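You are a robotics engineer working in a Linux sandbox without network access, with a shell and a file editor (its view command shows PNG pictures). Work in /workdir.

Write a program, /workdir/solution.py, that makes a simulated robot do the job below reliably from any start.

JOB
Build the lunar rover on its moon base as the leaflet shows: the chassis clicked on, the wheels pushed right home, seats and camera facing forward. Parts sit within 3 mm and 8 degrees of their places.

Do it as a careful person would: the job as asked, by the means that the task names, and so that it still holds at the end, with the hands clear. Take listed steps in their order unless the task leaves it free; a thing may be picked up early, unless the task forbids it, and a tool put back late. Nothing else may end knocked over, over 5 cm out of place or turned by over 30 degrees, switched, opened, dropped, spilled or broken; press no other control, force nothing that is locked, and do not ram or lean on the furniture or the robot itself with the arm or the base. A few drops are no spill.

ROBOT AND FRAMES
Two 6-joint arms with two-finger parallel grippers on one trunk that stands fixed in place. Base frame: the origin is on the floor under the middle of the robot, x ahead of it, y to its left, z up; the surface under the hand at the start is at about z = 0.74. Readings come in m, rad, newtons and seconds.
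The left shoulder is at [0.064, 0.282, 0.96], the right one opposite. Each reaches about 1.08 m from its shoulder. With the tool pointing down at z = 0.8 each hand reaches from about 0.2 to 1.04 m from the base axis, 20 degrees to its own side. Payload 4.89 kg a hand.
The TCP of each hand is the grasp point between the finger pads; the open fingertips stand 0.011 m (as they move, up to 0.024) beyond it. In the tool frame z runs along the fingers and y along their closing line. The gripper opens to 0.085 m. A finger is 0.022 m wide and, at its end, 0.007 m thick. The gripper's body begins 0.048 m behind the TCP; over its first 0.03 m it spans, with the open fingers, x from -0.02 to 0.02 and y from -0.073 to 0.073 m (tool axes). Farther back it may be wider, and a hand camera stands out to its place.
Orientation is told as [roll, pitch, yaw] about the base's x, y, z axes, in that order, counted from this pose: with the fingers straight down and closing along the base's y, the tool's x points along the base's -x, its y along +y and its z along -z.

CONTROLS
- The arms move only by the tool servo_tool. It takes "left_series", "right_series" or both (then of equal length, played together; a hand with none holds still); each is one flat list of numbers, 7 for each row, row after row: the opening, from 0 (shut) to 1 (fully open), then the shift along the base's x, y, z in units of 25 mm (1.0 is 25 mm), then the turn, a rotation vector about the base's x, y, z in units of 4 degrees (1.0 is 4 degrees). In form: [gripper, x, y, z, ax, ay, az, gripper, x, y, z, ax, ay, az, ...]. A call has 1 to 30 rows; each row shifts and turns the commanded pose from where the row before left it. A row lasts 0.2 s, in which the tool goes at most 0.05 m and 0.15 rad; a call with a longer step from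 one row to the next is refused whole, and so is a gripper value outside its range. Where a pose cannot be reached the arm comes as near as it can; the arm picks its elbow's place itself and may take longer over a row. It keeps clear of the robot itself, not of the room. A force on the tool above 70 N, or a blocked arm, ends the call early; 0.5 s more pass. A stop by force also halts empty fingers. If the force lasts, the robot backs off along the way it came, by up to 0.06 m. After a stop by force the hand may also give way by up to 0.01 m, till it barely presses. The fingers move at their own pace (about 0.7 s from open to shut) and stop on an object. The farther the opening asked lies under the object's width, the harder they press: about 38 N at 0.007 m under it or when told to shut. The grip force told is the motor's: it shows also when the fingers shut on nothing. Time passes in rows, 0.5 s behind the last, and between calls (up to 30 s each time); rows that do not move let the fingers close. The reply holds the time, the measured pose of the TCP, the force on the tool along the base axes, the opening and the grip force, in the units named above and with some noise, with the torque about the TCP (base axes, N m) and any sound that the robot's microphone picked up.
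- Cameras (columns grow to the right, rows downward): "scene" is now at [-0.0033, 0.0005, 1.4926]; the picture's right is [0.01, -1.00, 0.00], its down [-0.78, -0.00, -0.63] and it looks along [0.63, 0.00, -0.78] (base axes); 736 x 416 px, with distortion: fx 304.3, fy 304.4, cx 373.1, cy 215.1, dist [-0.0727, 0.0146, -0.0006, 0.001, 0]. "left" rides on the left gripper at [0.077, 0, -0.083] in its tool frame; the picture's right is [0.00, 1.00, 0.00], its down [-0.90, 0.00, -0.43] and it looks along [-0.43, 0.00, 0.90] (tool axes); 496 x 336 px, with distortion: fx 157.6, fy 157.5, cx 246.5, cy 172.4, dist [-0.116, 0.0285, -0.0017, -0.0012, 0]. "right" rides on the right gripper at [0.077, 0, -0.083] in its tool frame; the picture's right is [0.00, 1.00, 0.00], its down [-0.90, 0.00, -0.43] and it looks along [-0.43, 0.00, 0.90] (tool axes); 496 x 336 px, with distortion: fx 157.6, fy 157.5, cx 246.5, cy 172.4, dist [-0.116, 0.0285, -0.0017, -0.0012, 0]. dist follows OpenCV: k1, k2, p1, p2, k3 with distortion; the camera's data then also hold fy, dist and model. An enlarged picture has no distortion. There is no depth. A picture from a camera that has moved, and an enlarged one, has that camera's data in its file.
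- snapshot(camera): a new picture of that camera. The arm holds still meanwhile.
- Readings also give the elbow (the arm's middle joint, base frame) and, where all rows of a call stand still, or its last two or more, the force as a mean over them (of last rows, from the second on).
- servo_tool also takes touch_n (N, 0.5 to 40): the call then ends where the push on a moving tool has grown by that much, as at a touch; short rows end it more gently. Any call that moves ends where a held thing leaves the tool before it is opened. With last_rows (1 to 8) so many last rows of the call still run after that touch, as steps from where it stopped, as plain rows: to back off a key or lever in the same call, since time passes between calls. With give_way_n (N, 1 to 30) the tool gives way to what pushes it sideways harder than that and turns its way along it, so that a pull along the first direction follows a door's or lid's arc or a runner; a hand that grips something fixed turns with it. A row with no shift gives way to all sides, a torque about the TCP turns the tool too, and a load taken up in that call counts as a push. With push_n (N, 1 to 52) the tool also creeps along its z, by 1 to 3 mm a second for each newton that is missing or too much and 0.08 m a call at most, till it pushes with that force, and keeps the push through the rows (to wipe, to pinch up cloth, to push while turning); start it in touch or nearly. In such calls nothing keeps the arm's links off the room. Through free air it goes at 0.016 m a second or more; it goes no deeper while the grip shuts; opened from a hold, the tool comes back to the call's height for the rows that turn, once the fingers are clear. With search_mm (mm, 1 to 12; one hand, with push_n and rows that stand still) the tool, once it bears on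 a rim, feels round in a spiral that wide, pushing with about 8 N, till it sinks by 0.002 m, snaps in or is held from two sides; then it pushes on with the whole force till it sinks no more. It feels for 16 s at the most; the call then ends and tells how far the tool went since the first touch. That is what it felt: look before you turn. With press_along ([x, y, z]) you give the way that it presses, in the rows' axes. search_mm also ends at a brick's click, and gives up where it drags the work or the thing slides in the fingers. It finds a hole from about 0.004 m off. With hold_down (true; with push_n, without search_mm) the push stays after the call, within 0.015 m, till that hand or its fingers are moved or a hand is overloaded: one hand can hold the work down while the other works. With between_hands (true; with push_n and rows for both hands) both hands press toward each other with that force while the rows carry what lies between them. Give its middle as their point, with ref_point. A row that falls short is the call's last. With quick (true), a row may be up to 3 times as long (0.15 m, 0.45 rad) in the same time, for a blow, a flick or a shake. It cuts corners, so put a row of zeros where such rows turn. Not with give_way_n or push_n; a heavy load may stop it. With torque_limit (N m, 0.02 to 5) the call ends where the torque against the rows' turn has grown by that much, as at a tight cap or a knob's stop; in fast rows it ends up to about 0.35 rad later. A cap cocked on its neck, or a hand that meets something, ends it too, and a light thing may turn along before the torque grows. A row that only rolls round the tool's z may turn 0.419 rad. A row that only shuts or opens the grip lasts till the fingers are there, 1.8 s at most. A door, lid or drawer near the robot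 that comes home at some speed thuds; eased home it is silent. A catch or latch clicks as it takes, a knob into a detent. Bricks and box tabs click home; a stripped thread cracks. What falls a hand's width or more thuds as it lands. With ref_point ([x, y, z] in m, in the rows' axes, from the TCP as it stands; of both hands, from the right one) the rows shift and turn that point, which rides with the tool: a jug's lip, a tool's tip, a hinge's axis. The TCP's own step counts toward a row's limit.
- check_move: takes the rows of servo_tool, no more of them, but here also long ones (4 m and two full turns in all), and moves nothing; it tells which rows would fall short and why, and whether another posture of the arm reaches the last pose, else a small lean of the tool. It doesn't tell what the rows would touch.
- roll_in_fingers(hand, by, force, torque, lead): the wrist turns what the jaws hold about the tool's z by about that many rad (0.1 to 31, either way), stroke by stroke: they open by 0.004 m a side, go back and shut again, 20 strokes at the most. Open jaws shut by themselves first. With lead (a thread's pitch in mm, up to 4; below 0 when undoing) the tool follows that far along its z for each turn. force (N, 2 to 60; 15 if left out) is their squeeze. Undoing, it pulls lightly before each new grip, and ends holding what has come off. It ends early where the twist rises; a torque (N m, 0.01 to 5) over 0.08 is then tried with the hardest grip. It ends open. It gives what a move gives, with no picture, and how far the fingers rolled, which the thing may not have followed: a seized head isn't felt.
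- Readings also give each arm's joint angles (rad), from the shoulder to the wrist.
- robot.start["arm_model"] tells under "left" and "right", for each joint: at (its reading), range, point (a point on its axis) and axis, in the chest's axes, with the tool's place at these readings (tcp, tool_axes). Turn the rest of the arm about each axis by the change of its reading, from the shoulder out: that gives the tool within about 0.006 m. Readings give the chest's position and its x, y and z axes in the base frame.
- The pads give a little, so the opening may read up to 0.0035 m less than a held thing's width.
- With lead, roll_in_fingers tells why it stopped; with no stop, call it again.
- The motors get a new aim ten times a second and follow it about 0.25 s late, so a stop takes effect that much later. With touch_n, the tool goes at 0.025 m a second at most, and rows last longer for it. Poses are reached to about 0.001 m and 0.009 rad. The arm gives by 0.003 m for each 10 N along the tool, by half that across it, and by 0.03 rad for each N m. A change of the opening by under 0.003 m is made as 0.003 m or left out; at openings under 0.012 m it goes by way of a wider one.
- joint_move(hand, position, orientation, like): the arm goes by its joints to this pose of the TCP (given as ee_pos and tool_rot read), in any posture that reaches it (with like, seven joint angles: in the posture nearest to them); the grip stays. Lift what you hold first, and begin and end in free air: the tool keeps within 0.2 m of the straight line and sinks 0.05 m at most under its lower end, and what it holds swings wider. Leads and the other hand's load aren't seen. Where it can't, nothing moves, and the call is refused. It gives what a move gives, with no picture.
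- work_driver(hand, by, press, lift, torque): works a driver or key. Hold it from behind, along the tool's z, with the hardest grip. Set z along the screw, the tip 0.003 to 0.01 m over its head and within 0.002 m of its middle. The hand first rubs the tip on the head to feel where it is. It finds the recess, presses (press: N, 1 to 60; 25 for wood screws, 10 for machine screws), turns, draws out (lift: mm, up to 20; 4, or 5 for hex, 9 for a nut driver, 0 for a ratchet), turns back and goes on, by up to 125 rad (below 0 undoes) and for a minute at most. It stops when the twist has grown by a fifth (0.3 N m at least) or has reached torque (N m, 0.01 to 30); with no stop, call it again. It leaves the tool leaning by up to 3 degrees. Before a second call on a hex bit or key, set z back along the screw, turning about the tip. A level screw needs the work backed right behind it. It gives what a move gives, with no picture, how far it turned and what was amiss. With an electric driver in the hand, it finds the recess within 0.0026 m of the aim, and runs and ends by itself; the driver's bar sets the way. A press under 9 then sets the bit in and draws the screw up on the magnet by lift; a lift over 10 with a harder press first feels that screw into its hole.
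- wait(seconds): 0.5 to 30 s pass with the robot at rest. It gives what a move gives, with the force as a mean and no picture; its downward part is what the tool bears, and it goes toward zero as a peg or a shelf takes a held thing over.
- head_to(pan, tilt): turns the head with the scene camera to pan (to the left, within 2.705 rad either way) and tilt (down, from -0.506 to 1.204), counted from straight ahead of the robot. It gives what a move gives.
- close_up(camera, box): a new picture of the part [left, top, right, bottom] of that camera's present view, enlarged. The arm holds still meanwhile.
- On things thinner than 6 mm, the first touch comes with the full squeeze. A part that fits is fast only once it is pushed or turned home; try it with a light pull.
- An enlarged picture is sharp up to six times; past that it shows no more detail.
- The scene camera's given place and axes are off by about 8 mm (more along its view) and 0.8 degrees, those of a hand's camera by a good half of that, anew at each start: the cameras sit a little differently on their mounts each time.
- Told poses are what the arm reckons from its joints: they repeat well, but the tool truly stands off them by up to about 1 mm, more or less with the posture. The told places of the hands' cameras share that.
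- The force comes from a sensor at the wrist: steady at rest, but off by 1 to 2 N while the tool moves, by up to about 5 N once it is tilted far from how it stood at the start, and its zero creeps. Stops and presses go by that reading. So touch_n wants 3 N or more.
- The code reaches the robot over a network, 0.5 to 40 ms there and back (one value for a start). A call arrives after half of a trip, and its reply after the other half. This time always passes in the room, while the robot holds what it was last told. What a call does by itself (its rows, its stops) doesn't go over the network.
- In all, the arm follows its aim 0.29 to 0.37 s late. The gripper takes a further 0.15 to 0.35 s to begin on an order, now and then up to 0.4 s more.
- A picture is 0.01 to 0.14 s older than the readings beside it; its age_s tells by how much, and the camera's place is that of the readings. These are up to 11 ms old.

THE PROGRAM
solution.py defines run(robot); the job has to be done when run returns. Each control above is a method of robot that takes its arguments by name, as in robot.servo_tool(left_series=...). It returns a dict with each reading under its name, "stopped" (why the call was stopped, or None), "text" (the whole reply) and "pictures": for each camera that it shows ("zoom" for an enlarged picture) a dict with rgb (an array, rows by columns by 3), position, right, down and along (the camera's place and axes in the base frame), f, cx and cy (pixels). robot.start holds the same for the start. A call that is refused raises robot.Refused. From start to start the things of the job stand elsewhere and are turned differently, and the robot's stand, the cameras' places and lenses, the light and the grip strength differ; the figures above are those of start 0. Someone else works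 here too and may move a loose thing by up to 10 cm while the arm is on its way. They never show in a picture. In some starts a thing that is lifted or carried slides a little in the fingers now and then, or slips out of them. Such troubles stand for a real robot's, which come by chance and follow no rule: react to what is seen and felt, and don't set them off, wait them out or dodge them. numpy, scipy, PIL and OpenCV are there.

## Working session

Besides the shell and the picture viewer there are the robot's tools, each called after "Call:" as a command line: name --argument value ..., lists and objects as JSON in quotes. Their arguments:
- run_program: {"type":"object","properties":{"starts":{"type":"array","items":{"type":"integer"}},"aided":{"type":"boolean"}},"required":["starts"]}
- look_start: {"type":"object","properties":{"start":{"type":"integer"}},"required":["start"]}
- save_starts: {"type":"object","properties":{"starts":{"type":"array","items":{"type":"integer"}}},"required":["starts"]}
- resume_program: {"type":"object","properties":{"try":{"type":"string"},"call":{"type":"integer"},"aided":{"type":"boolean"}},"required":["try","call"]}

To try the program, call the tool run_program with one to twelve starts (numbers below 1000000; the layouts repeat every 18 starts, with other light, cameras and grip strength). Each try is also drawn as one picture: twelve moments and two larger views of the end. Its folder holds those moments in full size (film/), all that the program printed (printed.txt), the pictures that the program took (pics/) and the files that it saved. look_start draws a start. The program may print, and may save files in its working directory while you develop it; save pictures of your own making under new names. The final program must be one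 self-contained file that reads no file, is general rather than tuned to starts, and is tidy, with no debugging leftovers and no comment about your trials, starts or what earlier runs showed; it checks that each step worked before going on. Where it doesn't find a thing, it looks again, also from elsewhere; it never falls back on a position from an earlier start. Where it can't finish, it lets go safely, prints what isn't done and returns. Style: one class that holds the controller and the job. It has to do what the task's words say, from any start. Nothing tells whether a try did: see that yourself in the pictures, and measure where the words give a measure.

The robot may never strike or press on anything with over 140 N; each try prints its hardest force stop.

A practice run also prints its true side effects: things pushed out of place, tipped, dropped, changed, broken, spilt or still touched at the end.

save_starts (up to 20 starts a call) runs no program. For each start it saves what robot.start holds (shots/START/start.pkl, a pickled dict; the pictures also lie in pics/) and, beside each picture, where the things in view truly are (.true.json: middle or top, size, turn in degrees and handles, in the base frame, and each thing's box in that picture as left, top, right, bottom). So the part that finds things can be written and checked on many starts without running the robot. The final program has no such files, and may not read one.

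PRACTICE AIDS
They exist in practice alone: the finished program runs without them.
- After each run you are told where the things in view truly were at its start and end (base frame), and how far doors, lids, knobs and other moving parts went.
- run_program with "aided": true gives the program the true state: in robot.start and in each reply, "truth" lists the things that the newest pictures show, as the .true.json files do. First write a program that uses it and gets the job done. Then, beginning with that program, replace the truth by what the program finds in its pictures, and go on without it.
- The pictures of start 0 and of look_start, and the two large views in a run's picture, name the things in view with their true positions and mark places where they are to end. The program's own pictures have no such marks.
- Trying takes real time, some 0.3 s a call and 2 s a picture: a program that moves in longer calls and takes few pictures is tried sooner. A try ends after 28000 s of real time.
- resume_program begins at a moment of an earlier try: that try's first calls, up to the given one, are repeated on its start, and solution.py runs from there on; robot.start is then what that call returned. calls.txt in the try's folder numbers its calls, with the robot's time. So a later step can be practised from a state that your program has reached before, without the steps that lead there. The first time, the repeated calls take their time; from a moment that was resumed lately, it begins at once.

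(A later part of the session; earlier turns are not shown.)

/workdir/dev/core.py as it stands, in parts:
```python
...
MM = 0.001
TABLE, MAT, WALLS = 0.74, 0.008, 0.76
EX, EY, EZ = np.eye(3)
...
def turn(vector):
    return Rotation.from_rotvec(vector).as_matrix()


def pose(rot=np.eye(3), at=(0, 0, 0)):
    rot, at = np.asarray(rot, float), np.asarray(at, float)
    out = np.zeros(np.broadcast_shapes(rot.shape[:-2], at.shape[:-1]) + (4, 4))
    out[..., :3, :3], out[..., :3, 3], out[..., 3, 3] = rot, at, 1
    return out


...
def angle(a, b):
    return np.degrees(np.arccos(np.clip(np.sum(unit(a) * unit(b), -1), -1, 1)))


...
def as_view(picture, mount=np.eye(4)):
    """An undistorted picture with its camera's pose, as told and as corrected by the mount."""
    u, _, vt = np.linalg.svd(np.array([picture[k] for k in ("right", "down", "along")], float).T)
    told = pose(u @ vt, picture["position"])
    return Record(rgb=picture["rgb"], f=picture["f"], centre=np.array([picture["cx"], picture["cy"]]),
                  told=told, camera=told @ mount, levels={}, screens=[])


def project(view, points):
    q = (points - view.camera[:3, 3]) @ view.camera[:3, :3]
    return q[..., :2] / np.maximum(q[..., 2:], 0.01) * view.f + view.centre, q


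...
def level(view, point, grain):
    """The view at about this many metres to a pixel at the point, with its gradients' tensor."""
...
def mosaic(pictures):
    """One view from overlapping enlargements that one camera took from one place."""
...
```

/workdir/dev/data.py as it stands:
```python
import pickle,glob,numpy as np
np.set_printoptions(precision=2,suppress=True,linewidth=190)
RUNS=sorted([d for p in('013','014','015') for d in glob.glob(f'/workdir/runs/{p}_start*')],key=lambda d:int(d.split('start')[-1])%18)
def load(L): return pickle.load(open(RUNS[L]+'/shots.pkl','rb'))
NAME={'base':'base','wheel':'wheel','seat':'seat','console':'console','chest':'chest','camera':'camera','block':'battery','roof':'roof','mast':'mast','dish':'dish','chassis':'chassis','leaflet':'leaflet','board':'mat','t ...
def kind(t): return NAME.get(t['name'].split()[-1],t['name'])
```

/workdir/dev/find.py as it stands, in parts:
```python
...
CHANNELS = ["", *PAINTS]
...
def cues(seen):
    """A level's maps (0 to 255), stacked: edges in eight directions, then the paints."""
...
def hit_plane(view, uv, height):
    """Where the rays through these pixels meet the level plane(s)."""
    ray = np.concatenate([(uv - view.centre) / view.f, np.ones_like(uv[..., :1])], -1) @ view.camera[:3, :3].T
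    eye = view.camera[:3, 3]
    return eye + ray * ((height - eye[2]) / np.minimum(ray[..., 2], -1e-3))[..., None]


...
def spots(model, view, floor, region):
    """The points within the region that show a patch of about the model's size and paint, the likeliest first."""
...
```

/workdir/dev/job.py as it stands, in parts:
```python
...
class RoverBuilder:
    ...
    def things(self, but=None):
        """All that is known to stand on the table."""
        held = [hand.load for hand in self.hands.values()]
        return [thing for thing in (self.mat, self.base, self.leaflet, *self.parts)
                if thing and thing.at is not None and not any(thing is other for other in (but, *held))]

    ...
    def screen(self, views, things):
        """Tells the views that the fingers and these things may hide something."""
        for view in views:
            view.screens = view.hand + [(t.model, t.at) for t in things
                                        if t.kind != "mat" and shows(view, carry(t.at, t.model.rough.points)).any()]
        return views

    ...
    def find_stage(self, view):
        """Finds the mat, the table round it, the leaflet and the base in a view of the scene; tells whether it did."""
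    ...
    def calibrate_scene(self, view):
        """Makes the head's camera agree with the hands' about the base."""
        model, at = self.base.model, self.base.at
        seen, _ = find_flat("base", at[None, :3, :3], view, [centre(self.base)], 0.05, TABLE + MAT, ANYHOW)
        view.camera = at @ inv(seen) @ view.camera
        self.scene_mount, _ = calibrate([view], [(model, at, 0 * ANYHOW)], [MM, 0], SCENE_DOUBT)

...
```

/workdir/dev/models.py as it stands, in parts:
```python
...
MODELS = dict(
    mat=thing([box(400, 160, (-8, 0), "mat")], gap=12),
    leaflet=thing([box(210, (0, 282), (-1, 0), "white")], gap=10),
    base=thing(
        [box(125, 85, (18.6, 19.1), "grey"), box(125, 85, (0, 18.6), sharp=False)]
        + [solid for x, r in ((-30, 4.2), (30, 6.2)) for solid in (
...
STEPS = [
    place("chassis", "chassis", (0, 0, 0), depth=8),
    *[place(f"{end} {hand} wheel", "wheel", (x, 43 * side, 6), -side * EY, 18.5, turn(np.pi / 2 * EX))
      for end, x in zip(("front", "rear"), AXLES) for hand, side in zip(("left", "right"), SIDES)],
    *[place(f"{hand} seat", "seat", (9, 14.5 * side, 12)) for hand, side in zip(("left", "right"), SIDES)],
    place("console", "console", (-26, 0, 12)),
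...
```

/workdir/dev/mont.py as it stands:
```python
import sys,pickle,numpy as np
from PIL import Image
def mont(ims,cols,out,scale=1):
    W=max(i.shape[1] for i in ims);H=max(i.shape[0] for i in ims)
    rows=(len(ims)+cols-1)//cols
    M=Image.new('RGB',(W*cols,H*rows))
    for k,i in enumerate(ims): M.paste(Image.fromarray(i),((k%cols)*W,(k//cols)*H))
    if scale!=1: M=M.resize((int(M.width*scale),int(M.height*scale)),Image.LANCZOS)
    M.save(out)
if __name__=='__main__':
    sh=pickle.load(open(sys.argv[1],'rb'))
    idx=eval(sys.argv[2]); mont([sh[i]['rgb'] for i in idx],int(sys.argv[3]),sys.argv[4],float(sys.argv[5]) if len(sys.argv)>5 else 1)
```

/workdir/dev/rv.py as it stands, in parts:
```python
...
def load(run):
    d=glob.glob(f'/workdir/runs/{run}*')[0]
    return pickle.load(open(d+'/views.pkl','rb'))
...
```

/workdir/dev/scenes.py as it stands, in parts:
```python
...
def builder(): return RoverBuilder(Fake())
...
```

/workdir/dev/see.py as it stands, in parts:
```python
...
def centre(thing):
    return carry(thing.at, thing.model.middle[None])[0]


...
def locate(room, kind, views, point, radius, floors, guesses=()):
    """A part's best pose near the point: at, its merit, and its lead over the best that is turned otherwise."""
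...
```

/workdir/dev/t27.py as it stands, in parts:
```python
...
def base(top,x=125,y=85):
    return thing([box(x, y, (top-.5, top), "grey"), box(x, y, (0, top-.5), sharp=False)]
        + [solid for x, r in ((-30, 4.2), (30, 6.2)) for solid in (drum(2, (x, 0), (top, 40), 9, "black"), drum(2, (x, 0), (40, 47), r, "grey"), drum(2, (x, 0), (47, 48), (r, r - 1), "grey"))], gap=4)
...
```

Call:
run_program --starts '[2016,2019,2023,2025,2027,2033]'

```text
start 2016: the program ran to its end; ended at 968 s after 548 calls; force stops 0; side effects: none; picture: runs/034_start2016/film.png
truly, at the start (base frame, m): moon base middle [0.651, -0.018, 0.772], turned -95.0 degrees; rover wheel middle [0.497, -0.199, 0.772], turned -90.0 degrees; rover wheel middle [0.557, -0.199, 0.772], turned -90.0 degrees; rover wheel middle [0.497, -0.299, 0.772], turned -90.0 degrees; rover wheel middle [0.557, -0.299, 0.772], turned -90.0 degrees; rover seat middle [0.558, 0.384, 0.767], turned 127.0 degrees; rover seat middle [0.497, 0.35, 0.767], turned -95.0 degrees; control console middle [0.57, 0.315, 0.763], turned -88.0 degrees; sample chest middle [0.635, 0.414, 0.755], turned -170.0 degrees; rover camera middle [0.561, 0.222, 0.767], turned -78.0 degrees; battery block middle [0.488, -0.002, 0.763], turned -49.0 degrees; solar roof middle [0.767, -0.307, 0.755], turned -28.0 degrees; aerial mast middle [0.453, -0.314, 0.784], turned 7.0 degrees; aerial dish middle [0.579, -0.418, 0.755], turned -31.0 degrees; rover chassis middle [0.672, 0.27, 0.76], turned -87.0 degrees; rover board middle [0.612, 0.0, 0.748], turned -90.0 degrees
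truly, at the end (base frame, m): moon base middle [0.651, -0.018, 0.772], turned -95.0 degrees; rover wheel middle [0.699, 0.042, 0.793], turned -95.0 degrees; rover wheel middle [0.613, 0.049, 0.793], turned -95.0 degrees; rover wheel middle [0.689, -0.085, 0.793], turned -94.0 degrees; rover wheel middle [0.603, -0.078, 0.793], turned -95.0 degrees; rover seat middle [0.665, -0.028, 0.819], turned -94.0 degrees; rover seat middle [0.636, -0.026, 0.819], turned -95.0 degrees; control console middle [0.653, 0.004, 0.815], turned -94.0 degrees; sample chest middle [0.655, 0.037, 0.81], turned 85.0 degrees; rover camera middle [0.658, 0.074, 0.819], turned -95.0 degrees; battery block middle [0.647, -0.07, 0.815], turned -95.0 degrees; solar roof middle [0.647, -0.07, 0.829], turned 86.0 degrees; aerial mast middle [0.644, -0.106, 0.836], turned 101.0 degrees; aerial dish middle [0.644, -0.106, 0.877], turned 70.0 degrees; rover chassis middle [0.651, -0.018, 0.8], turned -95.0 degrees
Setback: the seat isn't where it was
The rover is built.

start 2019: the program ran to its end; ended at 1023 s after 569 calls; force stops 0; side effects: none; picture: runs/034_start2019/film.png
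truly, at the start (base frame, m): moon base middle [0.669, 0.058, 0.772], turned -101.0 degrees; rover wheel middle [0.495, -0.154, 0.772], turned -90.0 degrees; rover wheel middle [0.555, -0.153, 0.772], turned -90.0 degrees; rover wheel middle [0.496, -0.254, 0.772], turned -90.0 degrees; rover wheel middle [0.556, -0.253, 0.772], turned -90.0 degrees; rover seat middle [0.63, 0.482, 0.752], turned -176.0 degrees; rover seat middle [0.463, 0.482, 0.752], turned -55.0 degrees; control console middle [0.576, 0.456, 0.76], turned -144.0 degrees; sample chest middle [0.532, 0.328, 0.758], turned -132.0 degrees; rover camera middle [0.546, 0.242, 0.767], turned -84.0 degrees; battery block middle [0.492, -0.056, 0.763], turned -107.0 degrees; solar roof middle [0.568, -0.326, 0.755], turned -106.0 degrees; aerial mast middle [0.728, -0.227, 0.784], turned -90.0 degrees; aerial dish middle [0.675, -0.353, 0.763], turned -169.0 degrees; rover chassis middle [0.667, 0.316, 0.76], turned -87.0 degrees; rover board middle [0.609, 0.046, 0.748], turned -90.0 degrees
truly, at the end (base frame, m): moon base middle [0.668, 0.058, 0.772], turned -101.0 degrees; rover wheel middle [0.723, 0.113, 0.793], turned -101.0 degrees; rover wheel middle [0.638, 0.129, 0.793], turned -101.0 degrees; rover wheel middle [0.699, -0.013, 0.793], turned -101.0 degrees; rover wheel middle [0.614, 0.003, 0.793], turned -101.0 degrees; rover seat middle [0.652, 0.052, 0.819], turned -101.0 degrees; rover seat middle [0.681, 0.047, 0.819], turned -101.0 degrees; control console middle [0.672, 0.08, 0.815], turned -101.0 degrees; sample chest middle [0.678, 0.112, 0.81], turned -101.0 degrees; rover camera middle [0.685, 0.149, 0.819], turned -101.0 degrees; battery block middle [0.659, 0.007, 0.815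], turned -101.0 degrees; solar roof middle [0.658, 0.007, 0.829], turned -100.0 degrees; aerial mast middle [0.652, -0.028, 0.836], turned -14.0 degrees; aerial dish middle [0.652, -0.029, 0.877], turned -149.0 degrees; rover chassis middle [0.668, 0.058, 0.8], turned -101.0 degrees
The rover is built.

start 2023: the program ran to its end; ended at 951 s after 552 calls; force stops 0; side effects: none; picture: runs/034_start2023/film.png
truly, at the start (base frame, m): moon base middle [0.682, 0.0, 0.772], turned -90.0 degrees; rover wheel middle [0.547, -0.199, 0.772], turned -90.0 degrees; rover wheel middle [0.607, -0.199, 0.772], turned -90.0 degrees; rover wheel middle [0.547, -0.299, 0.772], turned -90.0 degrees; rover wheel middle [0.607, -0.299, 0.772], turned -90.0 degrees; rover seat middle [0.59, 0.299, 0.767], turned 83.0 degrees; rover seat middle [0.566, 0.376, 0.767], turned -81.0 degrees; control console middle [0.642, 0.425, 0.747], turned 48.0 degrees; sample chest middle [0.512, 0.301, 0.758], turned -86.0 degrees; rover camera middle [0.644, 0.215, 0.767], turned -134.0 degrees; battery block middle [0.54, 0.061, 0.763], turned 178.0 degrees; solar roof middle [0.752, -0.2, 0.755], turned 125.0 degrees; aerial mast middle [0.664, -0.347, 0.784], turned 7.0 degrees; aerial dish middle [0.494, -0.375, 0.755], turned 100.0 degrees; rover chassis middle [0.743, 0.267, 0.76], turned -87.0 degrees; rover board middle [0.662, 0.0, 0.748], turned -90.0 degrees
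truly, at the end (base frame, m): moon base middle [0.682, 0.0, 0.772], turned -90.0 degrees; rover wheel middle [0.725, 0.064, 0.793], turned -90.0 degrees; rover wheel middle [0.639, 0.064, 0.793], turned -90.0 degrees; rover wheel middle [0.725, -0.064, 0.793], turned -90.0 degrees; rover wheel middle [0.639, -0.064, 0.793], turned -90.0 degrees; rover seat middle [0.667, -0.009, 0.819], turned -90.0 degrees; rover seat middle [0.696, -0.009, 0.819], turned -90.0 degrees; control console middle [0.682, 0.022, 0.815], turned -92.0 degrees; sample chest middle [0.682, 0.055, 0.81], turned -90.0 degrees; rover camera middle [0.682, 0.092, 0.819], turned -90.0 degrees; battery block middle [0.682, -0.052, 0.815], turned 90.0 degrees; solar roof middle [0.682, -0.052, 0.829], turned -90.0 degrees; aerial mast middle [0.682, -0.088, 0.836], turned 108.0 degrees; aerial dish middle [0.682, -0.089, 0.877], turned 130.0 degrees; rover chassis middle [0.682, 0.0, 0.8], turned -90.0 degrees
Setback: the roof isn't where it was
The rover is built.

start 2025: the program ran to its end; ended at 4147 s after 1982 calls; force stops 0; side effects: none; picture: runs/034_start2025/film.png
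truly, at the start (base frame, m): moon base middle [0.693, -0.028, 0.772], turned -89.0 degrees; rover wheel middle [0.497, -0.299, 0.772], turned -90.0 degrees; rover wheel middle [0.557, -0.299, 0.772], turned -90.0 degrees; rover wheel middle [0.497, -0.399, 0.772], turned -90.0 degrees; rover wheel middle [0.557, -0.399, 0.772], turned -90.0 degrees; rover seat middle [0.643, 0.276, 0.767], turned 74.0 degrees; rover seat middle [0.467, 0.316, 0.759], turned -108.0 degrees; control console middle [0.548, 0.227, 0.763], turned 42.0 degrees; sample chest middle [0.468, 0.235, 0.758], turned -29.0 degrees; rover camera middle [0.516, 0.118, 0.767], turned 12.0 degrees; battery block middle [0.516, 0.023, 0.763], turned 137.0 degrees; solar roof middle [0.646, -0.241, 0.755], turned -177.0 degrees; aerial mast middle [0.822, -0.384, 0.748], turned 92.0 degrees; aerial dish middle [0.691, -0.497, 0.763], turned -115.0 degrees; rover chassis middle [0.706, 0.187, 0.76], turned -179.0 degrees; rover board middle [0.612, -0.1, 0.748], turned -90.0 degrees
truly, at the end (base frame, m): moon base middle [0.693, -0.028, 0.772], turned -88.0 degrees; rover wheel middle [0.734, 0.037, 0.793], turned -89.0 degrees; rover wheel middle [0.648, 0.035, 0.793], turned -89.0 degrees; rover wheel middle [0.738, -0.091, 0.793], turned -89.0 degrees; rover wheel middle [0.651, -0.093, 0.793], turned -89.0 degrees; rover seat middle [0.678, -0.037, 0.819], turned -89.0 degrees; rover seat middle [0.707, -0.036, 0.819], turned -89.0 degrees; control console middle [0.693, -0.005, 0.815], turned -89.0 degrees; sample chest middle [0.691, 0.027, 0.81], turned -89.0 degrees; rover camera middle [0.69, 0.064, 0.819], turned -89.0 degrees; battery block middle [0.694, -0.08, 0.815], turned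 91.0 degrees; solar roof middle [0.694, -0.079, 0.829], turned -89.0 degrees; aerial mast middle [0.733, -0.229, 0.756], turned 139.0 degrees; aerial dish middle [0.691, -0.497, 0.763], turned -115.0 degrees; rover chassis middle [0.693, -0.028, 0.8], turned -89.0 degrees
Setback: the left hand can't get a view of [0.59 0.61 0.76]
Setback: the left hand can't get a view of [0.59 0.61 0.76]
Setback: the left hand can't get a view of [0.54 0.62 0.75]
Setback: the left hand can't get a view of [0.59 0.61 0.76]
Setback: the left hand can't get a view of [0.59 0.61 0.74]
Setback: the left hand can't get a view of [0.59 0.61 0.74]
Setback: the left hand can't get a view of [0.45 0.6  0.78]
Setback: the left hand can't get a view of [0.59 0.61 0.76]
Not done: mast, dish

start 2027: the program ran to its end; ended at 992 s after 553 calls; force stops 0; side effects: none; picture: runs/034_start2027/film.png
truly, at the start (base frame, m): moon base middle [0.732, -0.05, 0.772], turned -90.0 degrees; rover wheel middle [0.597, -0.249, 0.772], turned -90.0 degrees; rover wheel middle [0.657, -0.249, 0.772], turned -90.0 degrees; rover wheel middle [0.597, -0.349, 0.772], turned -90.0 degrees; rover wheel middle [0.657, -0.349, 0.772], turned -90.0 degrees; rover seat middle [0.643, 0.294, 0.767], turned 175.0 degrees; rover seat middle [0.583, 0.293, 0.767], turned -62.0 degrees; control console middle [0.583, 0.383, 0.751], turned 83.0 degrees; sample chest middle [0.611, 0.237, 0.758], turned 45.0 degrees; rover camera middle [0.662, 0.143, 0.767], turned 15.0 degrees; battery block middle [0.857, 0.044, 0.763], turned -28.0 degrees; solar roof middle [0.541, -0.24, 0.752], turned -170.0 degrees; aerial mast middle [0.751, -0.415, 0.784], turned -5.0 degrees; aerial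 dish middle [0.599, -0.439, 0.763], turned -135.0 degrees; rover chassis middle [0.772, 0.22, 0.76], turned -87.0 degrees; rover board middle [0.712, -0.05, 0.748], turned -90.0 degrees
truly, at the end (base frame, m): moon base middle [0.732, -0.05, 0.772], turned -90.0 degrees; rover wheel middle [0.775, 0.014, 0.793], turned -90.0 degrees; rover wheel middle [0.689, 0.014, 0.793], turned -90.0 degrees; rover wheel middle [0.775, -0.114, 0.793], turned -90.0 degrees; rover wheel middle [0.689, -0.114, 0.793], turned -90.0 degrees; rover seat middle [0.717, -0.059, 0.819], turned -92.0 degrees; rover seat middle [0.746, -0.059, 0.819], turned -90.0 degrees; control console middle [0.732, -0.028, 0.815], turned -90.0 degrees; sample chest middle [0.732, 0.005, 0.81], turned -90.0 degrees; rover camera middle [0.732, 0.043, 0.819], turned -90.0 degrees; battery block middle [0.732, -0.102, 0.815], turned -90.0 degrees; solar roof middle [0.732, -0.102, 0.829], turned 90.0 degrees; aerial mast middle [0.732, -0.138, 0.836], turned 97.0 degrees; aerial dish middle [0.732, -0.139, 0.877], turned -105.0 degrees; rover chassis middle [0.732, -0.05, 0.8], turned -90.0 degrees
Setback: the chassis isn't where it was
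The rover is built.

start 2033: the program ran to its end; ended at 986 s after 551 calls; force stops 0; side effects: none; picture: runs/034_start2033/film.png
truly, at the start (base frame, m): moon base middle [0.672, -0.114, 0.772], turned -91.0 degrees; rover wheel middle [0.533, -0.31, 0.772], turned -91.0 degrees; rover wheel middle [0.593, -0.311, 0.772], turned -91.0 degrees; rover wheel middle [0.531, -0.41, 0.772], turned -91.0 degrees; rover wheel middle [0.591, -0.411, 0.772], turned -91.0 degrees; rover seat middle [0.572, 0.317, 0.752], turned -136.0 degrees; rover seat middle [0.556, 0.22, 0.767], turned -78.0 degrees; control console middle [0.589, 0.14, 0.763], turned 7.0 degrees; sample chest middle [0.611, 0.23, 0.758], turned 109.0 degrees; rover camera middle [0.595, 0.084, 0.767], turned -85.0 degrees; battery block middle [0.512, -0.03, 0.763], turned 97.0 degrees; solar roof middle [0.504, -0.505, 0.755], turned 114.0 degrees; aerial mast middle [0.787, -0.378, 0.784], turned -138.0 degrees; aerial dish middle [0.768, -0.473, 0.763], turned -89.0 degrees; rover chassis middle [0.717, 0.155, 0.76], turned -88.0 degrees; rover board middle [0.652, -0.114, 0.748], turned -91.0 degrees
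truly, at the end (base frame, m): moon base middle [0.671, -0.114, 0.772], turned -91.0 degrees; rover wheel middle [0.716, -0.051, 0.793], turned -91.0 degrees; rover wheel middle [0.629, -0.049, 0.793], turned -91.0 degrees; rover wheel middle [0.713, -0.179, 0.793], turned -91.0 degrees; rover wheel middle [0.626, -0.177, 0.793], turned -91.0 degrees; rover seat middle [0.685, -0.124, 0.819], turned -91.0 degrees; rover seat middle [0.656, -0.123, 0.819], turned -92.0 degrees; control console middle [0.671, -0.092, 0.815], turned -91.0 degrees; sample chest middle [0.672, -0.059, 0.81], turned 88.0 degrees; rover camera middle [0.673, -0.021, 0.819], turned -91.0 degrees; battery block middle [0.67, -0.166, 0.815], turned 89.0 degrees; solar roof middle [0.67, -0.166, 0.829], turned -91.0 degrees; aerial mast middle [0.669, -0.202, 0.836], turned -43.0 degrees; aerial dish middle [0.669, -0.202, 0.877], turned -60.0 degrees; rover chassis middle [0.671, -0.114, 0.8], turned -91.0 degrees
Setback: the chassis slipped out of the fingers
The rover is built.
```

```bash
cd /workdir; ls runs/034_start2025 | head; ls runs/034_start2025/pics | wc -l; ls runs/034_start2025/pics | sed -n '1,6p'; awk '{print $1,$2,$4}' runs/034_start2025/calls.txt | sed -n '440,620p' | awk '{printf "%s:%s ", $1, substr($3,1,2)}'; ls -la runs/034_start2025/film | head -20
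```

```text
calls.txt
film
film.png
pics
printed.txt
solution.py
2156
000_left.json
000_left.png
000_right.json
000_right.png
000_scene.json
000_scene.png
440:se 441:se 442:cl 443:se 444:se 445:cl 446:cl 447:se 448:se 449:cl 450:cl 451:se 452:se 453:se 454:se 455:se 456:se 457:se 458:cl 459:cl 460:se 461:cl 462:se 463:se 464:cl 465:se 466:se 467:se 468:cl 469:se 470:se 471:se 472:se 473:cl 474:se 475:se 476:se 477:se 478:se 479:se 480:cl 481:se 482:cl 483:se 484:he 485:cl 486:cl 487:cl 488:cl 489:cl 490:cl 491:cl 492:cl 493:cl 494:cl 495:cl 496:cl 497:se 498:se 499:se 500:cl 501:se 502:cl 503:se 504:se 505:se 506:he 507:cl 508:cl 509:cl 510:cl 511:cl 512:cl 513:cl 514:cl 515:cl 516:cl 517:cl 518:cl 519:se 520:cl 521:se 522:cl 523:se 524:cl 525:se 526:cl 527:se 528:se 529:he 530:cl 531:cl 532:cl 533:cl 534:cl 535:cl 536:cl 537:cl 538:cl 539:cl 540:cl 541:cl 542:se 543:se 544:cl 545:se 546:cl 547:se 548:se 549:cl 550:se 551:se 552:se 553:cl 554:se 555:se 556:se 557:cl 558:se 559:se 560:cl 561:se 562:he 563:cl 564:cl 565:cl 566:cl 567:cl 568:cl 569:cl 570:cl 571:cl 572:cl 573:cl 574:cl 575:se 576:se 577:se 578:cl 579:se 580:cl 581:se 582:cl 583:se 584:se 585:se 586:cl 587:se 588:cl 589:se 590:cl 591:se 592:cl 593:se 594:se 595:cl 596:se 597:cl 598:se 599:se 600:se 601:se 602:cl 603:se 604:cl 605:se 606:cl 607:se 608:cl 609:se 610:cl 611:se 612:cl 613:se 614:se 615:cl 616:se 617:se 618:cl 619:se 620:cl total 2932
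drwxr-xr-x 2 agent agent   4096 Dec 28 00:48 .
drwxr-xr-x 4 agent agent   4096 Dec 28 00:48 ..
-rw-r--r-- 1 agent agent 272557 Jan  1  1970 00_0s.png
-rw-r--r-- 1 agent agent 243933 Jan  1  1970 01_106s.png
-rw-r--r-- 1 agent agent 241476 Jan  1  1970 02_184s.png
-rw-r--r-- 1 agent agent 239379 Jan  1  1970 03_365s.png
-rw-r--r-- 1 agent agent 238043 Jan  1  1970 04_712s.png
-rw-r--r-- 1 agent agent 242715 Jan  1  1970 05_981s.png
-rw-r--r-- 1 agent agent 243802 Jan  1  1970 06_1381s.png
-rw-r--r-- 1 agent agent 240759 Jan  1  1970 07_1712s.png
-rw-r--r-- 1 agent agent 251147 Jan  1  1970 08_2364s.png
-rw-r--r-- 1 agent agent 243618 Jan  1  1970 09_3247s.png
-rw-r--r-- 1 agent agent 239934 Jan  1  1970 10_3620s.png
-rw-r--r-- 1 agent agent 273794 Jan  1  1970 11_4147s.png
```

View /workdir/runs/034_start2025/film.png

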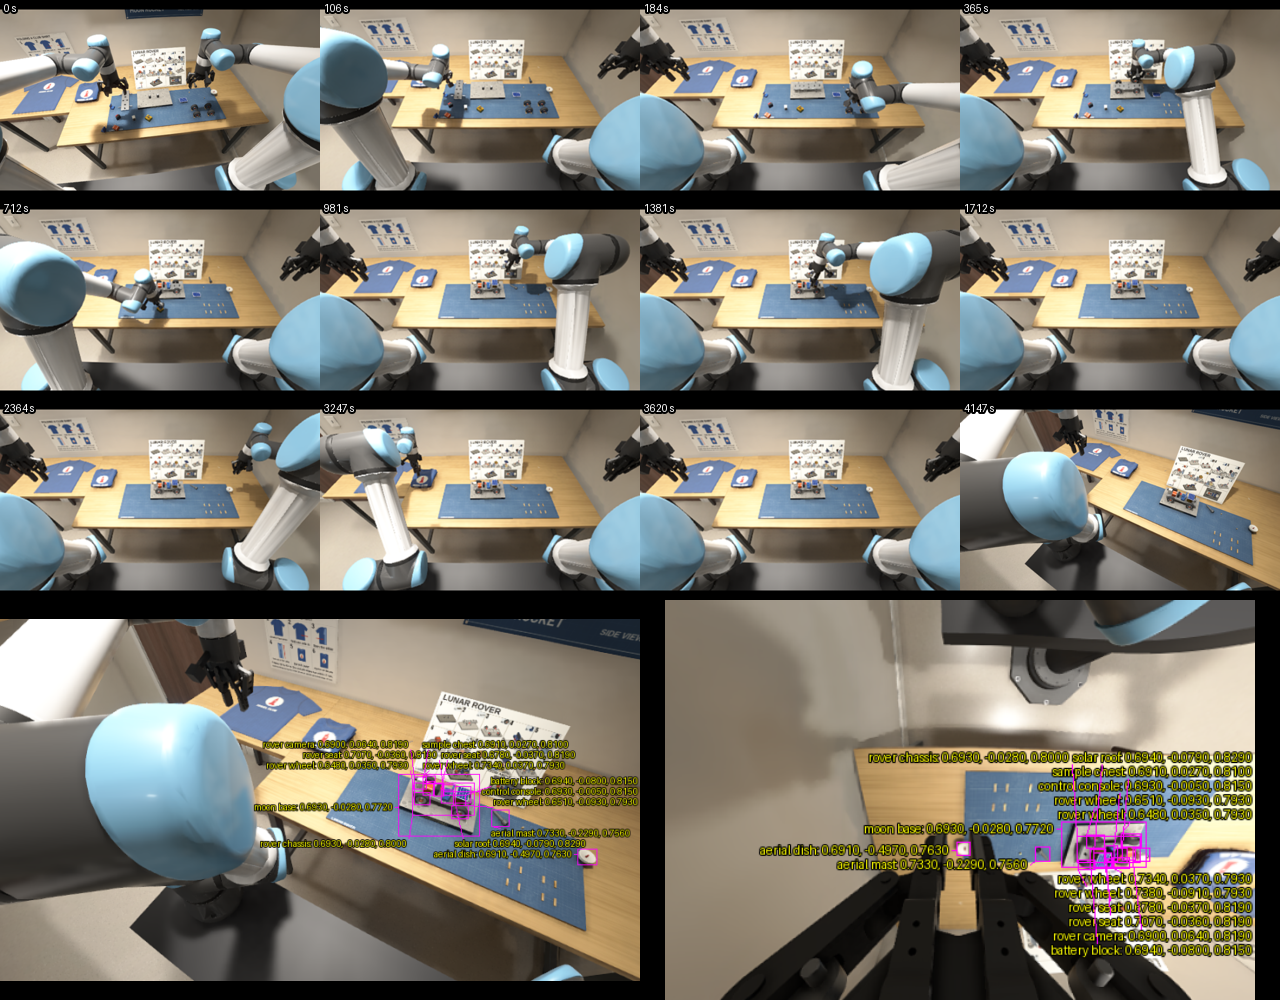

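```bash
cd /workdir/dev; ls ../runs/034_start2025/pics | grep png | sed -n '1,400p' | tr '\n' ' ' | cut -c1-300; echo; cat > /tmp/a.py <<'E'
import cv2,glob,json,numpy as np
from mont import mont
calls=[int(l.split()[0]) for l in open('/workdir/runs/034_start2025/calls.txt') if 'close_up' in l]
P=sorted(glob.glob('/workdir/runs/034_start2025/pics/*zoom*.png'),key=lambda p:int(p.split('/')[-1].split('_')[0]))
print(len(calls),len(P),P[:2],P[-1])
D=dict(zip(calls,P)); ims=[]
for c in (461,464,468,473,480,482,500,502,520,522,524,526):
    im=cv2.imread(D[c])[...,::-1].copy(); cv2.putText(im,str(c),(5,20),0,.7,(255,255,0),2); ims.append(im)
mont(ims,3,'/tmp/o.png')
E
PYTHONPATH=.:$PYTHONPATH python /tmp/a.py
```

```text
000_left.png 000_right.png 000_scene.png 005_zoom.png 006_zoom.png 007_zoom.png 008_zoom.png 009_zoom.png 010_zoom.png 011_zoom.png 012_zoom.png 013_zoom.png 014_zoom.png 015_zoom.png 016_zoom.png 020_zoom.png 024_zoom.png 026_zoom.png 029_zoom.png 030_zoom.png 035_zoom.png 038_zoom.png 041_zoom.png

1075 1075 ['/workdir/runs/034_start2025/pics/005_zoom.png', '/workdir/runs/034_start2025/pics/006_zoom.png'] /workdir/runs/034_start2025/pics/2058_zoom.png
```

View /tmp/o.png

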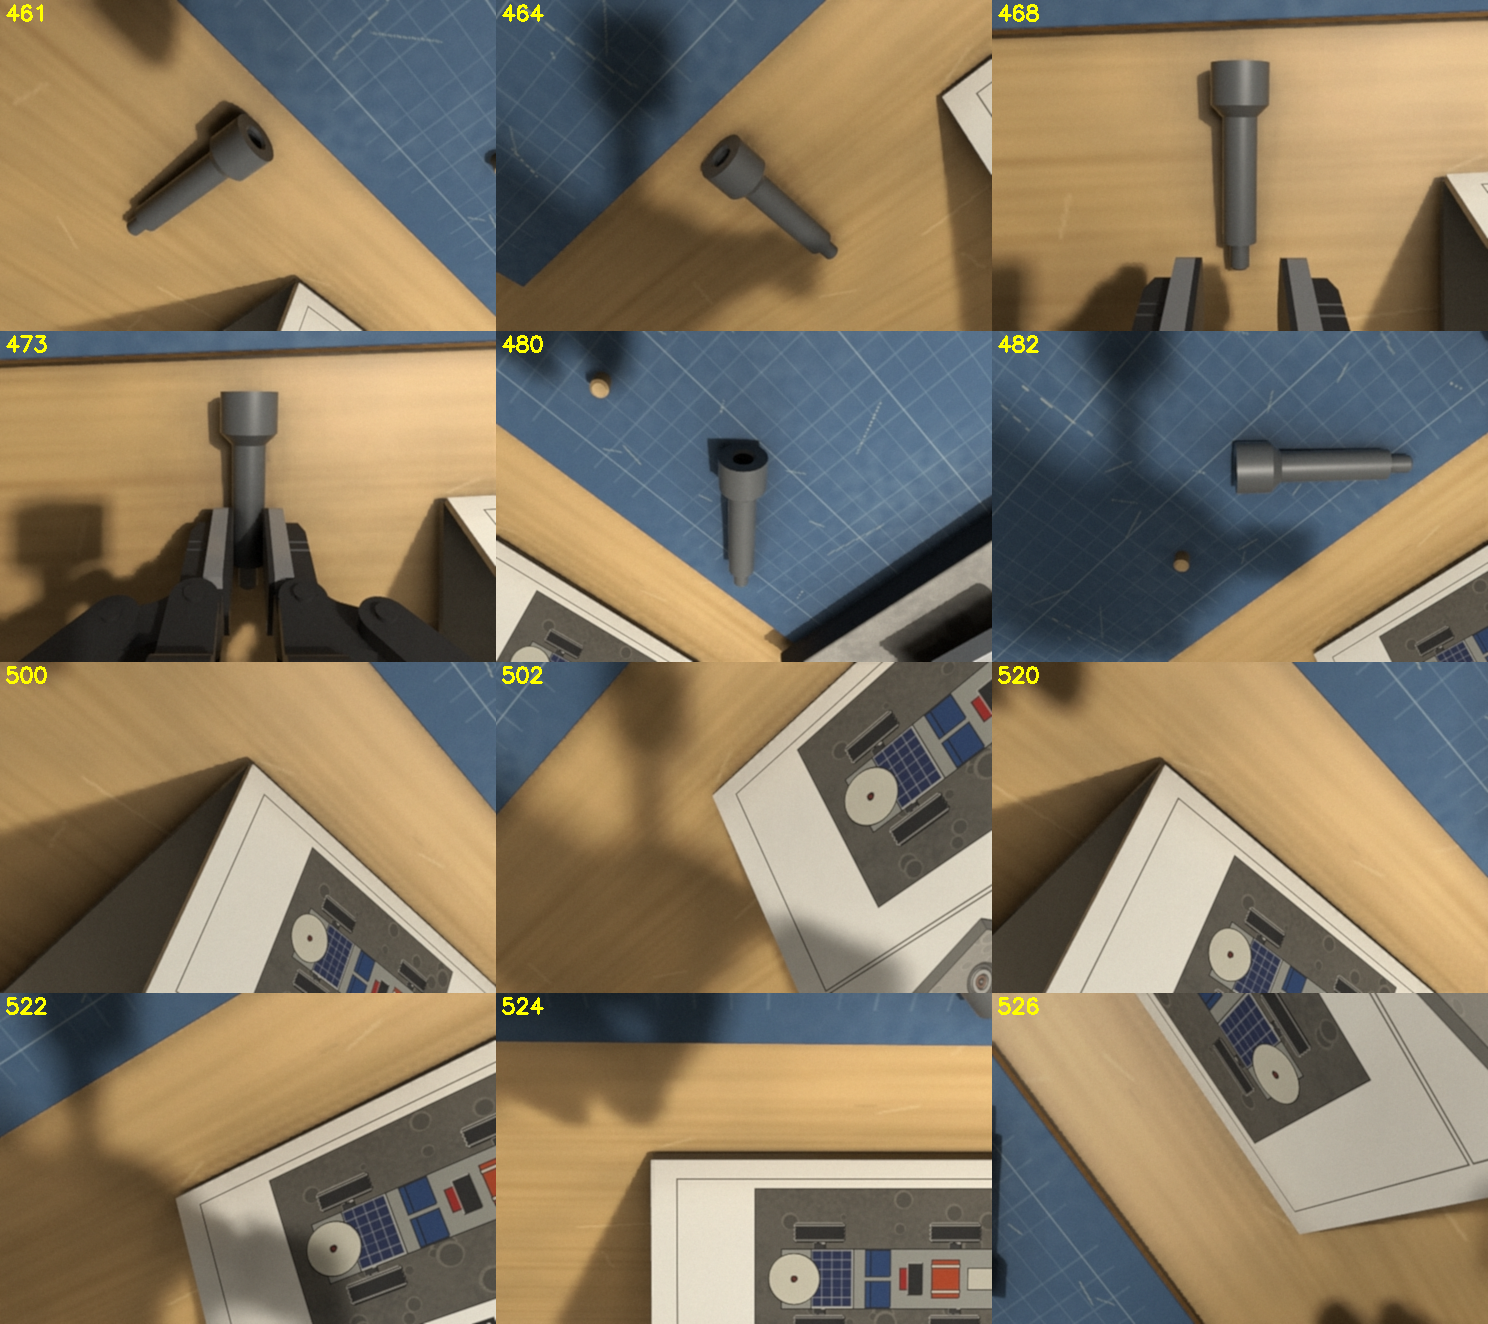

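```bash
cd /workdir/dev; cat scenes.py | head -30; cat ../runs/034_start2025/pics/005_zoom.json; sed -n 474,484p ../runs/034_start2025/calls.txt; grep -h -A14 "STEP mast" ../runs/024_start99/log.txt ../runs/028_start153/log.txt | cut -c1-150 | head -70
```

```text
"""collect scene mosaics (+ calibrated mount, truth) of real runs and of the 18-layout dataset -> /tmp/sc/NAME.pkl"""
from job import *
import pickle,glob,json,os,sys
from PIL import Image
from data import kind
os.makedirs('/tmp/sc',exist_ok=True)
class Fake:
    def __init__(s): s.start=pickle.load(open('/workdir/shots/0/start.pkl','rb'))
def builder(): return RoverBuilder(Fake())
def store(name,pic,tr,base=None):
    me=builder(); v=as_view(pic); v.hand=[]
    assert me.find_stage(v),name
    if base is None:
        t=next(t for t in tr if kind(t)=='base'); base=pose(turn([0,0,np.radians(t['yaw'])]),np.array(t['centre'])-[0,0,.024])
    me.base.at=base; me.calibrate_scene(v)
    pickle.dump((pic,me.scene_mount,base,tr),open(f'/tmp/sc/{name}.pkl','wb')); print(name,end=' ',flush=True)
if __name__=='__main__':
    for L in range(18):
        if not os.path.exists(f'/tmp/sc/L{L}.pkl'): store(f'L{L}',*pickle.load(open(f'/tmp/mosaic{L}.pkl','rb')))
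    for d in sorted(glob.glob('/workdir/runs/0*')):
        n=os.path.basename(d)
        if int(n[:3])<18 or n[:3] in('020','021') or os.path.exists(f'/tmp/sc/{n}.pkl') or not os.path.exists(d+'/views.pkl'): continue
        V=pickle.load(open(d+'/views.pkl','rb'))
        tiles=[dict(json.load(open(j)),rgb=np.array(Image.open(j[:-4]+'png').convert('RGB'))) for j in sorted(glob.glob(d+'/pics/*_zoom.json'))[:12]]
        v=next(v for v in V if len(v['things'])>5)
        tr={}
        for u in V[:12]:
            for t in u['truth'] or []: tr.setdefault((t['name'],*np.round(np.array(t['centre'][:2])*50)),t)
        L=int(n.split('start')[1])%18
        store(n,mosaic(tiles),pickle.load(open(f'/tmp/mosaic{L}.pkl','rb'))[1],next(a for k,a,_ in v['things'] if k=='base'))
{"position": [-0.0054, -0.0001, 1.49], "right": [-0.0011, -1.0, 0.0], "down": [-0.7965, 0.0009, -0.6047], "along": [0.6047, -0.0007, -0.7965], "f": 1542.0, "cx": 1249.9, "cy": 540.6, "age_s": 0.023}474 822.9 s servo_tool
475 827.9 s servo_tool
476 831.7 s servo_tool
477 832.9 s servo_tool
478 834.1 s servo_tool
479 837.0 s servo_tool
480 837.0 s close_up
481 841.3 s servo_tool
482 841.3 s close_up
483 846.6 s servo_tool
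484 847.6 s head_to
 719 #468 STEP mast
 724 #472  locate mast n2 m0.70 lead0.47 T95 [ 821.5  -384.02  747.53] err [-0.3 -0.  -0.5] 1.2s
 724 #472  plan mast NONE 0.2s
 724 #472  plan mast NONE 0.1s
 724 #472  plan mast NONE 0.1s
 724 #472  plan mast NONE 0.1s
 724 #472  plan mast side-1 ax1 c1.2 tilt 5/0 0.1s
 727 #475  realign d[ 0.1 -0.   0. ] s0.80 err [ 0.1 -0.1  0.2]
 732 #482  realign d[ 0.   0.3 -0. ] s0.70 err [ 0.1 -0.1  0.2]
 733 #483  took mast w11.6 f17.5
 739 #485   contact 4 [327.   12.3 -30.1] F [0.2 0.2 0.6]
 740 #487 STEP mast
 748 #495  locate mast n2 m0.67 lead0.45 T95 [ 718.67 -390.19  755.55] err [-0.3  0.6 -0.5] 0.7s
 748 #495  plan mast side-1 ax1 c9.9 tilt 50/45 0.2s
 752 #500  realign d[ 0.3 -1.1 -0.1] s0.78 err [ 0.8 -0.3  0.3]
 756 #505  realign d[-0.2  0.2  0. ] s0.71 err [-0.1 -1.   0.3]
 757 #506  took mast w11.6 f17.3
 765 #511  held d[0.  0.3 0. ] r-0.0 sup 0.54/0.55/0.68 err [-0.2  0.   0.2]
 768 #511  rover d[-0.5  0.3] yaw0.09 sup 0.59 err [-0.7 -0.7  0. ]
 772 #515  held d[-0.   0.2 -0. ] r-0.0 sup 0.51/0.51/0.61 err [-0.7 -0.3 -0.1]
 774 #515  rover d[ 0.4 -0.2] yaw-0.05 sup 0.58 err [-0.2 -0.9  0. ]
 780 #517   contact 4.5 [88.  -0.7 12. ] F [-1.   2.2  2. ]
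 784 #518   contact 6.5 [-6.496484026319863e-22, -2.6498866833955614e-22, -0.9999999999999957] 1 [88.1 -0.6 11.8] F [-1.   1.6  6.8]
 790 #524  rover d[-0.3 -0.3] yaw0.04 sup 0.56 err [-0.6 -1.2  0. ]
 790 #524  in_place mast n1 True [0.64 0.65 0.64 0.39 0.4  0.62]
 790 #524 STEP dish
--
 711 #515 STEP mast
 716 #520  locate mast n2 m0.69 lead0.43 T95 [ 821.99 -383.58  748.16] err [0.2 0.4 0.2] 0.7s
 716 #520  plan mast NONE 0.2s
 716 #520  plan mast NONE 0.1s
 716 #520  plan mast NONE 0.0s
 716 #520  plan mast NONE 0.0s
 716 #520  plan mast side-1 ax1 c0.8 tilt 5/0 0.1s
 718 #523  realign d[ 0.2 -0.4  0. ] s0.82 err [ 0.5 -0.1  0.2]
 721 #528  realign d[ 0.2 -0.2  0. ] s0.76 err [ 0.6 -0.4  0.3]
 722 #529  took mast w11.6 f17.3
 724 #530 SETBACK-DROP mast 10 16 [ 728.66 -319.6   782.95] in base [292.9   29.17  34.95]
 725 #532 SETBACK Setback('the mast slipped out of the fingers') sup 0.7621482183292706 ['build', 'make_handy', 'put_down', 'travel', 'move', 'play']
 735 #546  flat mat 0.76 [610.83 -99.44 748.  ]
 737 #546  flat base 0.60 [692.82 -27.6  748.  ]
 737 #546  flat leaflet 0.78 [ 830.93 -100.2   740.34]
--
 761 #554 STEP mast
 767 #558  locate mast n2 m0.55 lead0.33 T94 [ 811.59 -304.95  748.7 ] err [-0.5  0.3  0.7] 1.8s
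 768 #558  plan mast NONE 0.5s
 768 #558  plan mast NONE 0.4s
 769 #558  plan mast NONE 0.2s
 769 #558  plan mast NONE 0.1s
 769 #558  plan mast side-1 ax1 c4.5 tilt 16/0 0.3s
 772 #561  realign d[ 0.2 -0.4  0.1] s0.65 err [-0.3 -0.2  0.3]
 775 #566  realign d[-0.  0. -0.] s0.78 err [-0.3  0.1  0.6]
 776 #567  took mast w11.2 f17.5
 780 #569   contact 4 [315.3 -29.4 -29.6] F [-0.1  0.5  1. ]
 781 #571 STEP mast
 788 #578  locate mast n2 m0.43 lead0.13 T91 [ 658.73 -306.29  760.22] err [-2.3  2.   4.2] 1.5s
 798 #593  flat mat 0.76 [610.84 -99.44 748.  ]
 798 #593  flat base 0.60 [692.82 -27.6  748.  ]
 798 #593  flat leaflet 0.78 [ 830.92 -100.19  740.34]
 822 #593 spot ['mast'] 23s mast[728 451] dish[ 693 -499] mem 409
 834 #600  locate mast n2 m0.32 lead0.00 T62 [735.99 455.35 767.91] err [ 75.  763.1  12.1] 1.8s
 845 #614  flat mat 0.76 [610.84 -99.44 748.  ]
 846 #614  flat base 0.60 [692.82 -27.6  748.  ]
 846 #614  flat leaflet 0.78 [ 830.92 -100.19  740.34]
 872 #614 spot ['mast'] 26s mast[800 472] dish[ 693 -499] mem 411
 884 #620  locate mast n2 m0.37 lead0.00 T97 [807.15 471.74 748.69] err [145.9 779.7  -7.3] 0.9s
 887 #622  locate mast n3 m0.31 lead0.01 T62 [809.9  458.2  763.49] err [148.7 766.2   7.6] 1.5s
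 898 #638  flat mat 0.76 [610.84 -99.43 748.  ]
 898 #638  flat base 0.60 [692.82 -27.6  748.  ]
```

```bash
cd /workdir/dev; cat > t32.py <<'E'
from rv import *
import scenes,json,time
from PIL import Image
from scenes import builder
np.set_printoptions(precision=3,suppress=True)
def pics(run):
    d=f'/workdir/runs/{run}'
    calls=[int(l.split()[0]) for l in open(d+'/calls.txt') if 'close_up' in l]
    P=sorted(glob.glob(d+'/pics/*zoom*.png'),key=lambda p:int(p.split('/')[-1].split('_')[0]))
    D=dict(zip(calls,P)); return lambda c: dict(json.load(open(D[c][:-3]+'json')),rgb=np.array(Image.open(D[c]).convert('RGB')))
if __name__=='__main__':
    get=pics('034_start2025')
    first=[int(l.split()[0]) for l in open('/workdir/runs/034_start2025/calls.txt') if 'close_up' in l][:12]
    me=builder(); v=as_view(mosaic([get(c) for c in first])); v.hand=[]; me.find_stage(v)
    me.base.at=pose(turn([0,0,np.radians(-88.7)]),[.693,-.028,.748]); me.calibrate_scene(v)
    pic=mosaic([get(c) for c in range(485,497)])
    v=as_view(pic,me.scene_mount); v.hand=[]; me.find_stage(v)
    for p,s in zip(me.parts[:12],STEPS[:12]): p.at=me.base.at@s.home; p.step=s
    me.screen([v],me.things()); M=MODELS['mast']; true=np.array([.733,-.229,.756])
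    S=spots(M,v,TABLE+MAT,me.bench); print(len(S),S[:8],np.linalg.norm((S-true)[:,:2],axis=1).argmin(),np.linalg.norm((S-true)[:,:2],axis=1).min())
    room=me.room()
    for p in (true,hit_plane(v,project(v,true)[0],.748+M.middle[2])):
        f=locate(room,'mast',[v],p,.02,[.748]); print(f.merit,centre(f),angle(f.at[:3,2],EZ))
    uv=project(v,true)[0].astype(int); crop=v.rgb[uv[1]-100:uv[1]+100,uv[0]-150:uv[0]+150]
    L=level(v,true,2*min(M.grain,2*MM)); c=cues(L); u=project(L,true)[0].astype(int); k=v.f/L.f; a,b=int(100/k),int(150/k)
    ims=[cv2.resize(crop,(600,400),interpolation=cv2.INTER_CUBIC)]+[cv2.resize(np.dstack([c[8+CHANNELS.index(n)][u[1]-a:u[1]+a,u[0]-b:u[0]+b]]*3),(600,400),interpolation=cv2.INTER_NEAREST) for n in ('','grey','mat')]
    mont(ims,2,'/tmp/o.png'); print(crop[95:105,145:155].reshape(-1,3).mean(0),crop[:20,:20].reshape(-1,3).mean(0))
    hv=[as_view(get(c)) for c in (480,482)]
    for r in (.02,.04):
      for p in (np.array([.711,-.254,.783]),true):
        f=locate(room,'mast',hv,p,r,[.746]); print(r,p,f.merit,centre(f),angle(f.at[:3,2],EZ))
E
PYTHONPATH=.:$PYTHONPATH python t32.py
```

```text
33 [[ 0.665 -0.487  0.784]
 [ 0.686 -0.229  0.784]
 [ 0.421  0.207  0.784]
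 [ 0.421  0.24   0.784]
 [ 0.692  0.425  0.784]
 [ 0.465 -0.305  0.784]
 [ 0.521 -0.371  0.784]
 [ 0.465 -0.275  0.784]] 1 0.046599362041597266
0.3572555265398624 [ 0.714 -0.229  0.756] 98.7870277725839
0.3572555265398624 [ 0.714 -0.229  0.756] 98.7870277725839
[ 85.18 108.7  129.94] [218.428 218.032 203.03 ]
0.02 [ 0.711 -0.254  0.783] 0.4243376584031551 [ 0.733 -0.231  0.757] 99.37974441319714
0.02 [ 0.733 -0.229  0.756] 0.43441751271755136 [ 0.733 -0.231  0.758] 99.0531253044125
0.04 [ 0.711 -0.254  0.783] 0.383839646188334 [ 0.732 -0.229  0.761] 107.63172658158386
0.04 [ 0.733 -0.229  0.756] 0.4319841359762735 [ 0.733 -0.231  0.758] 99.00611981947291
```

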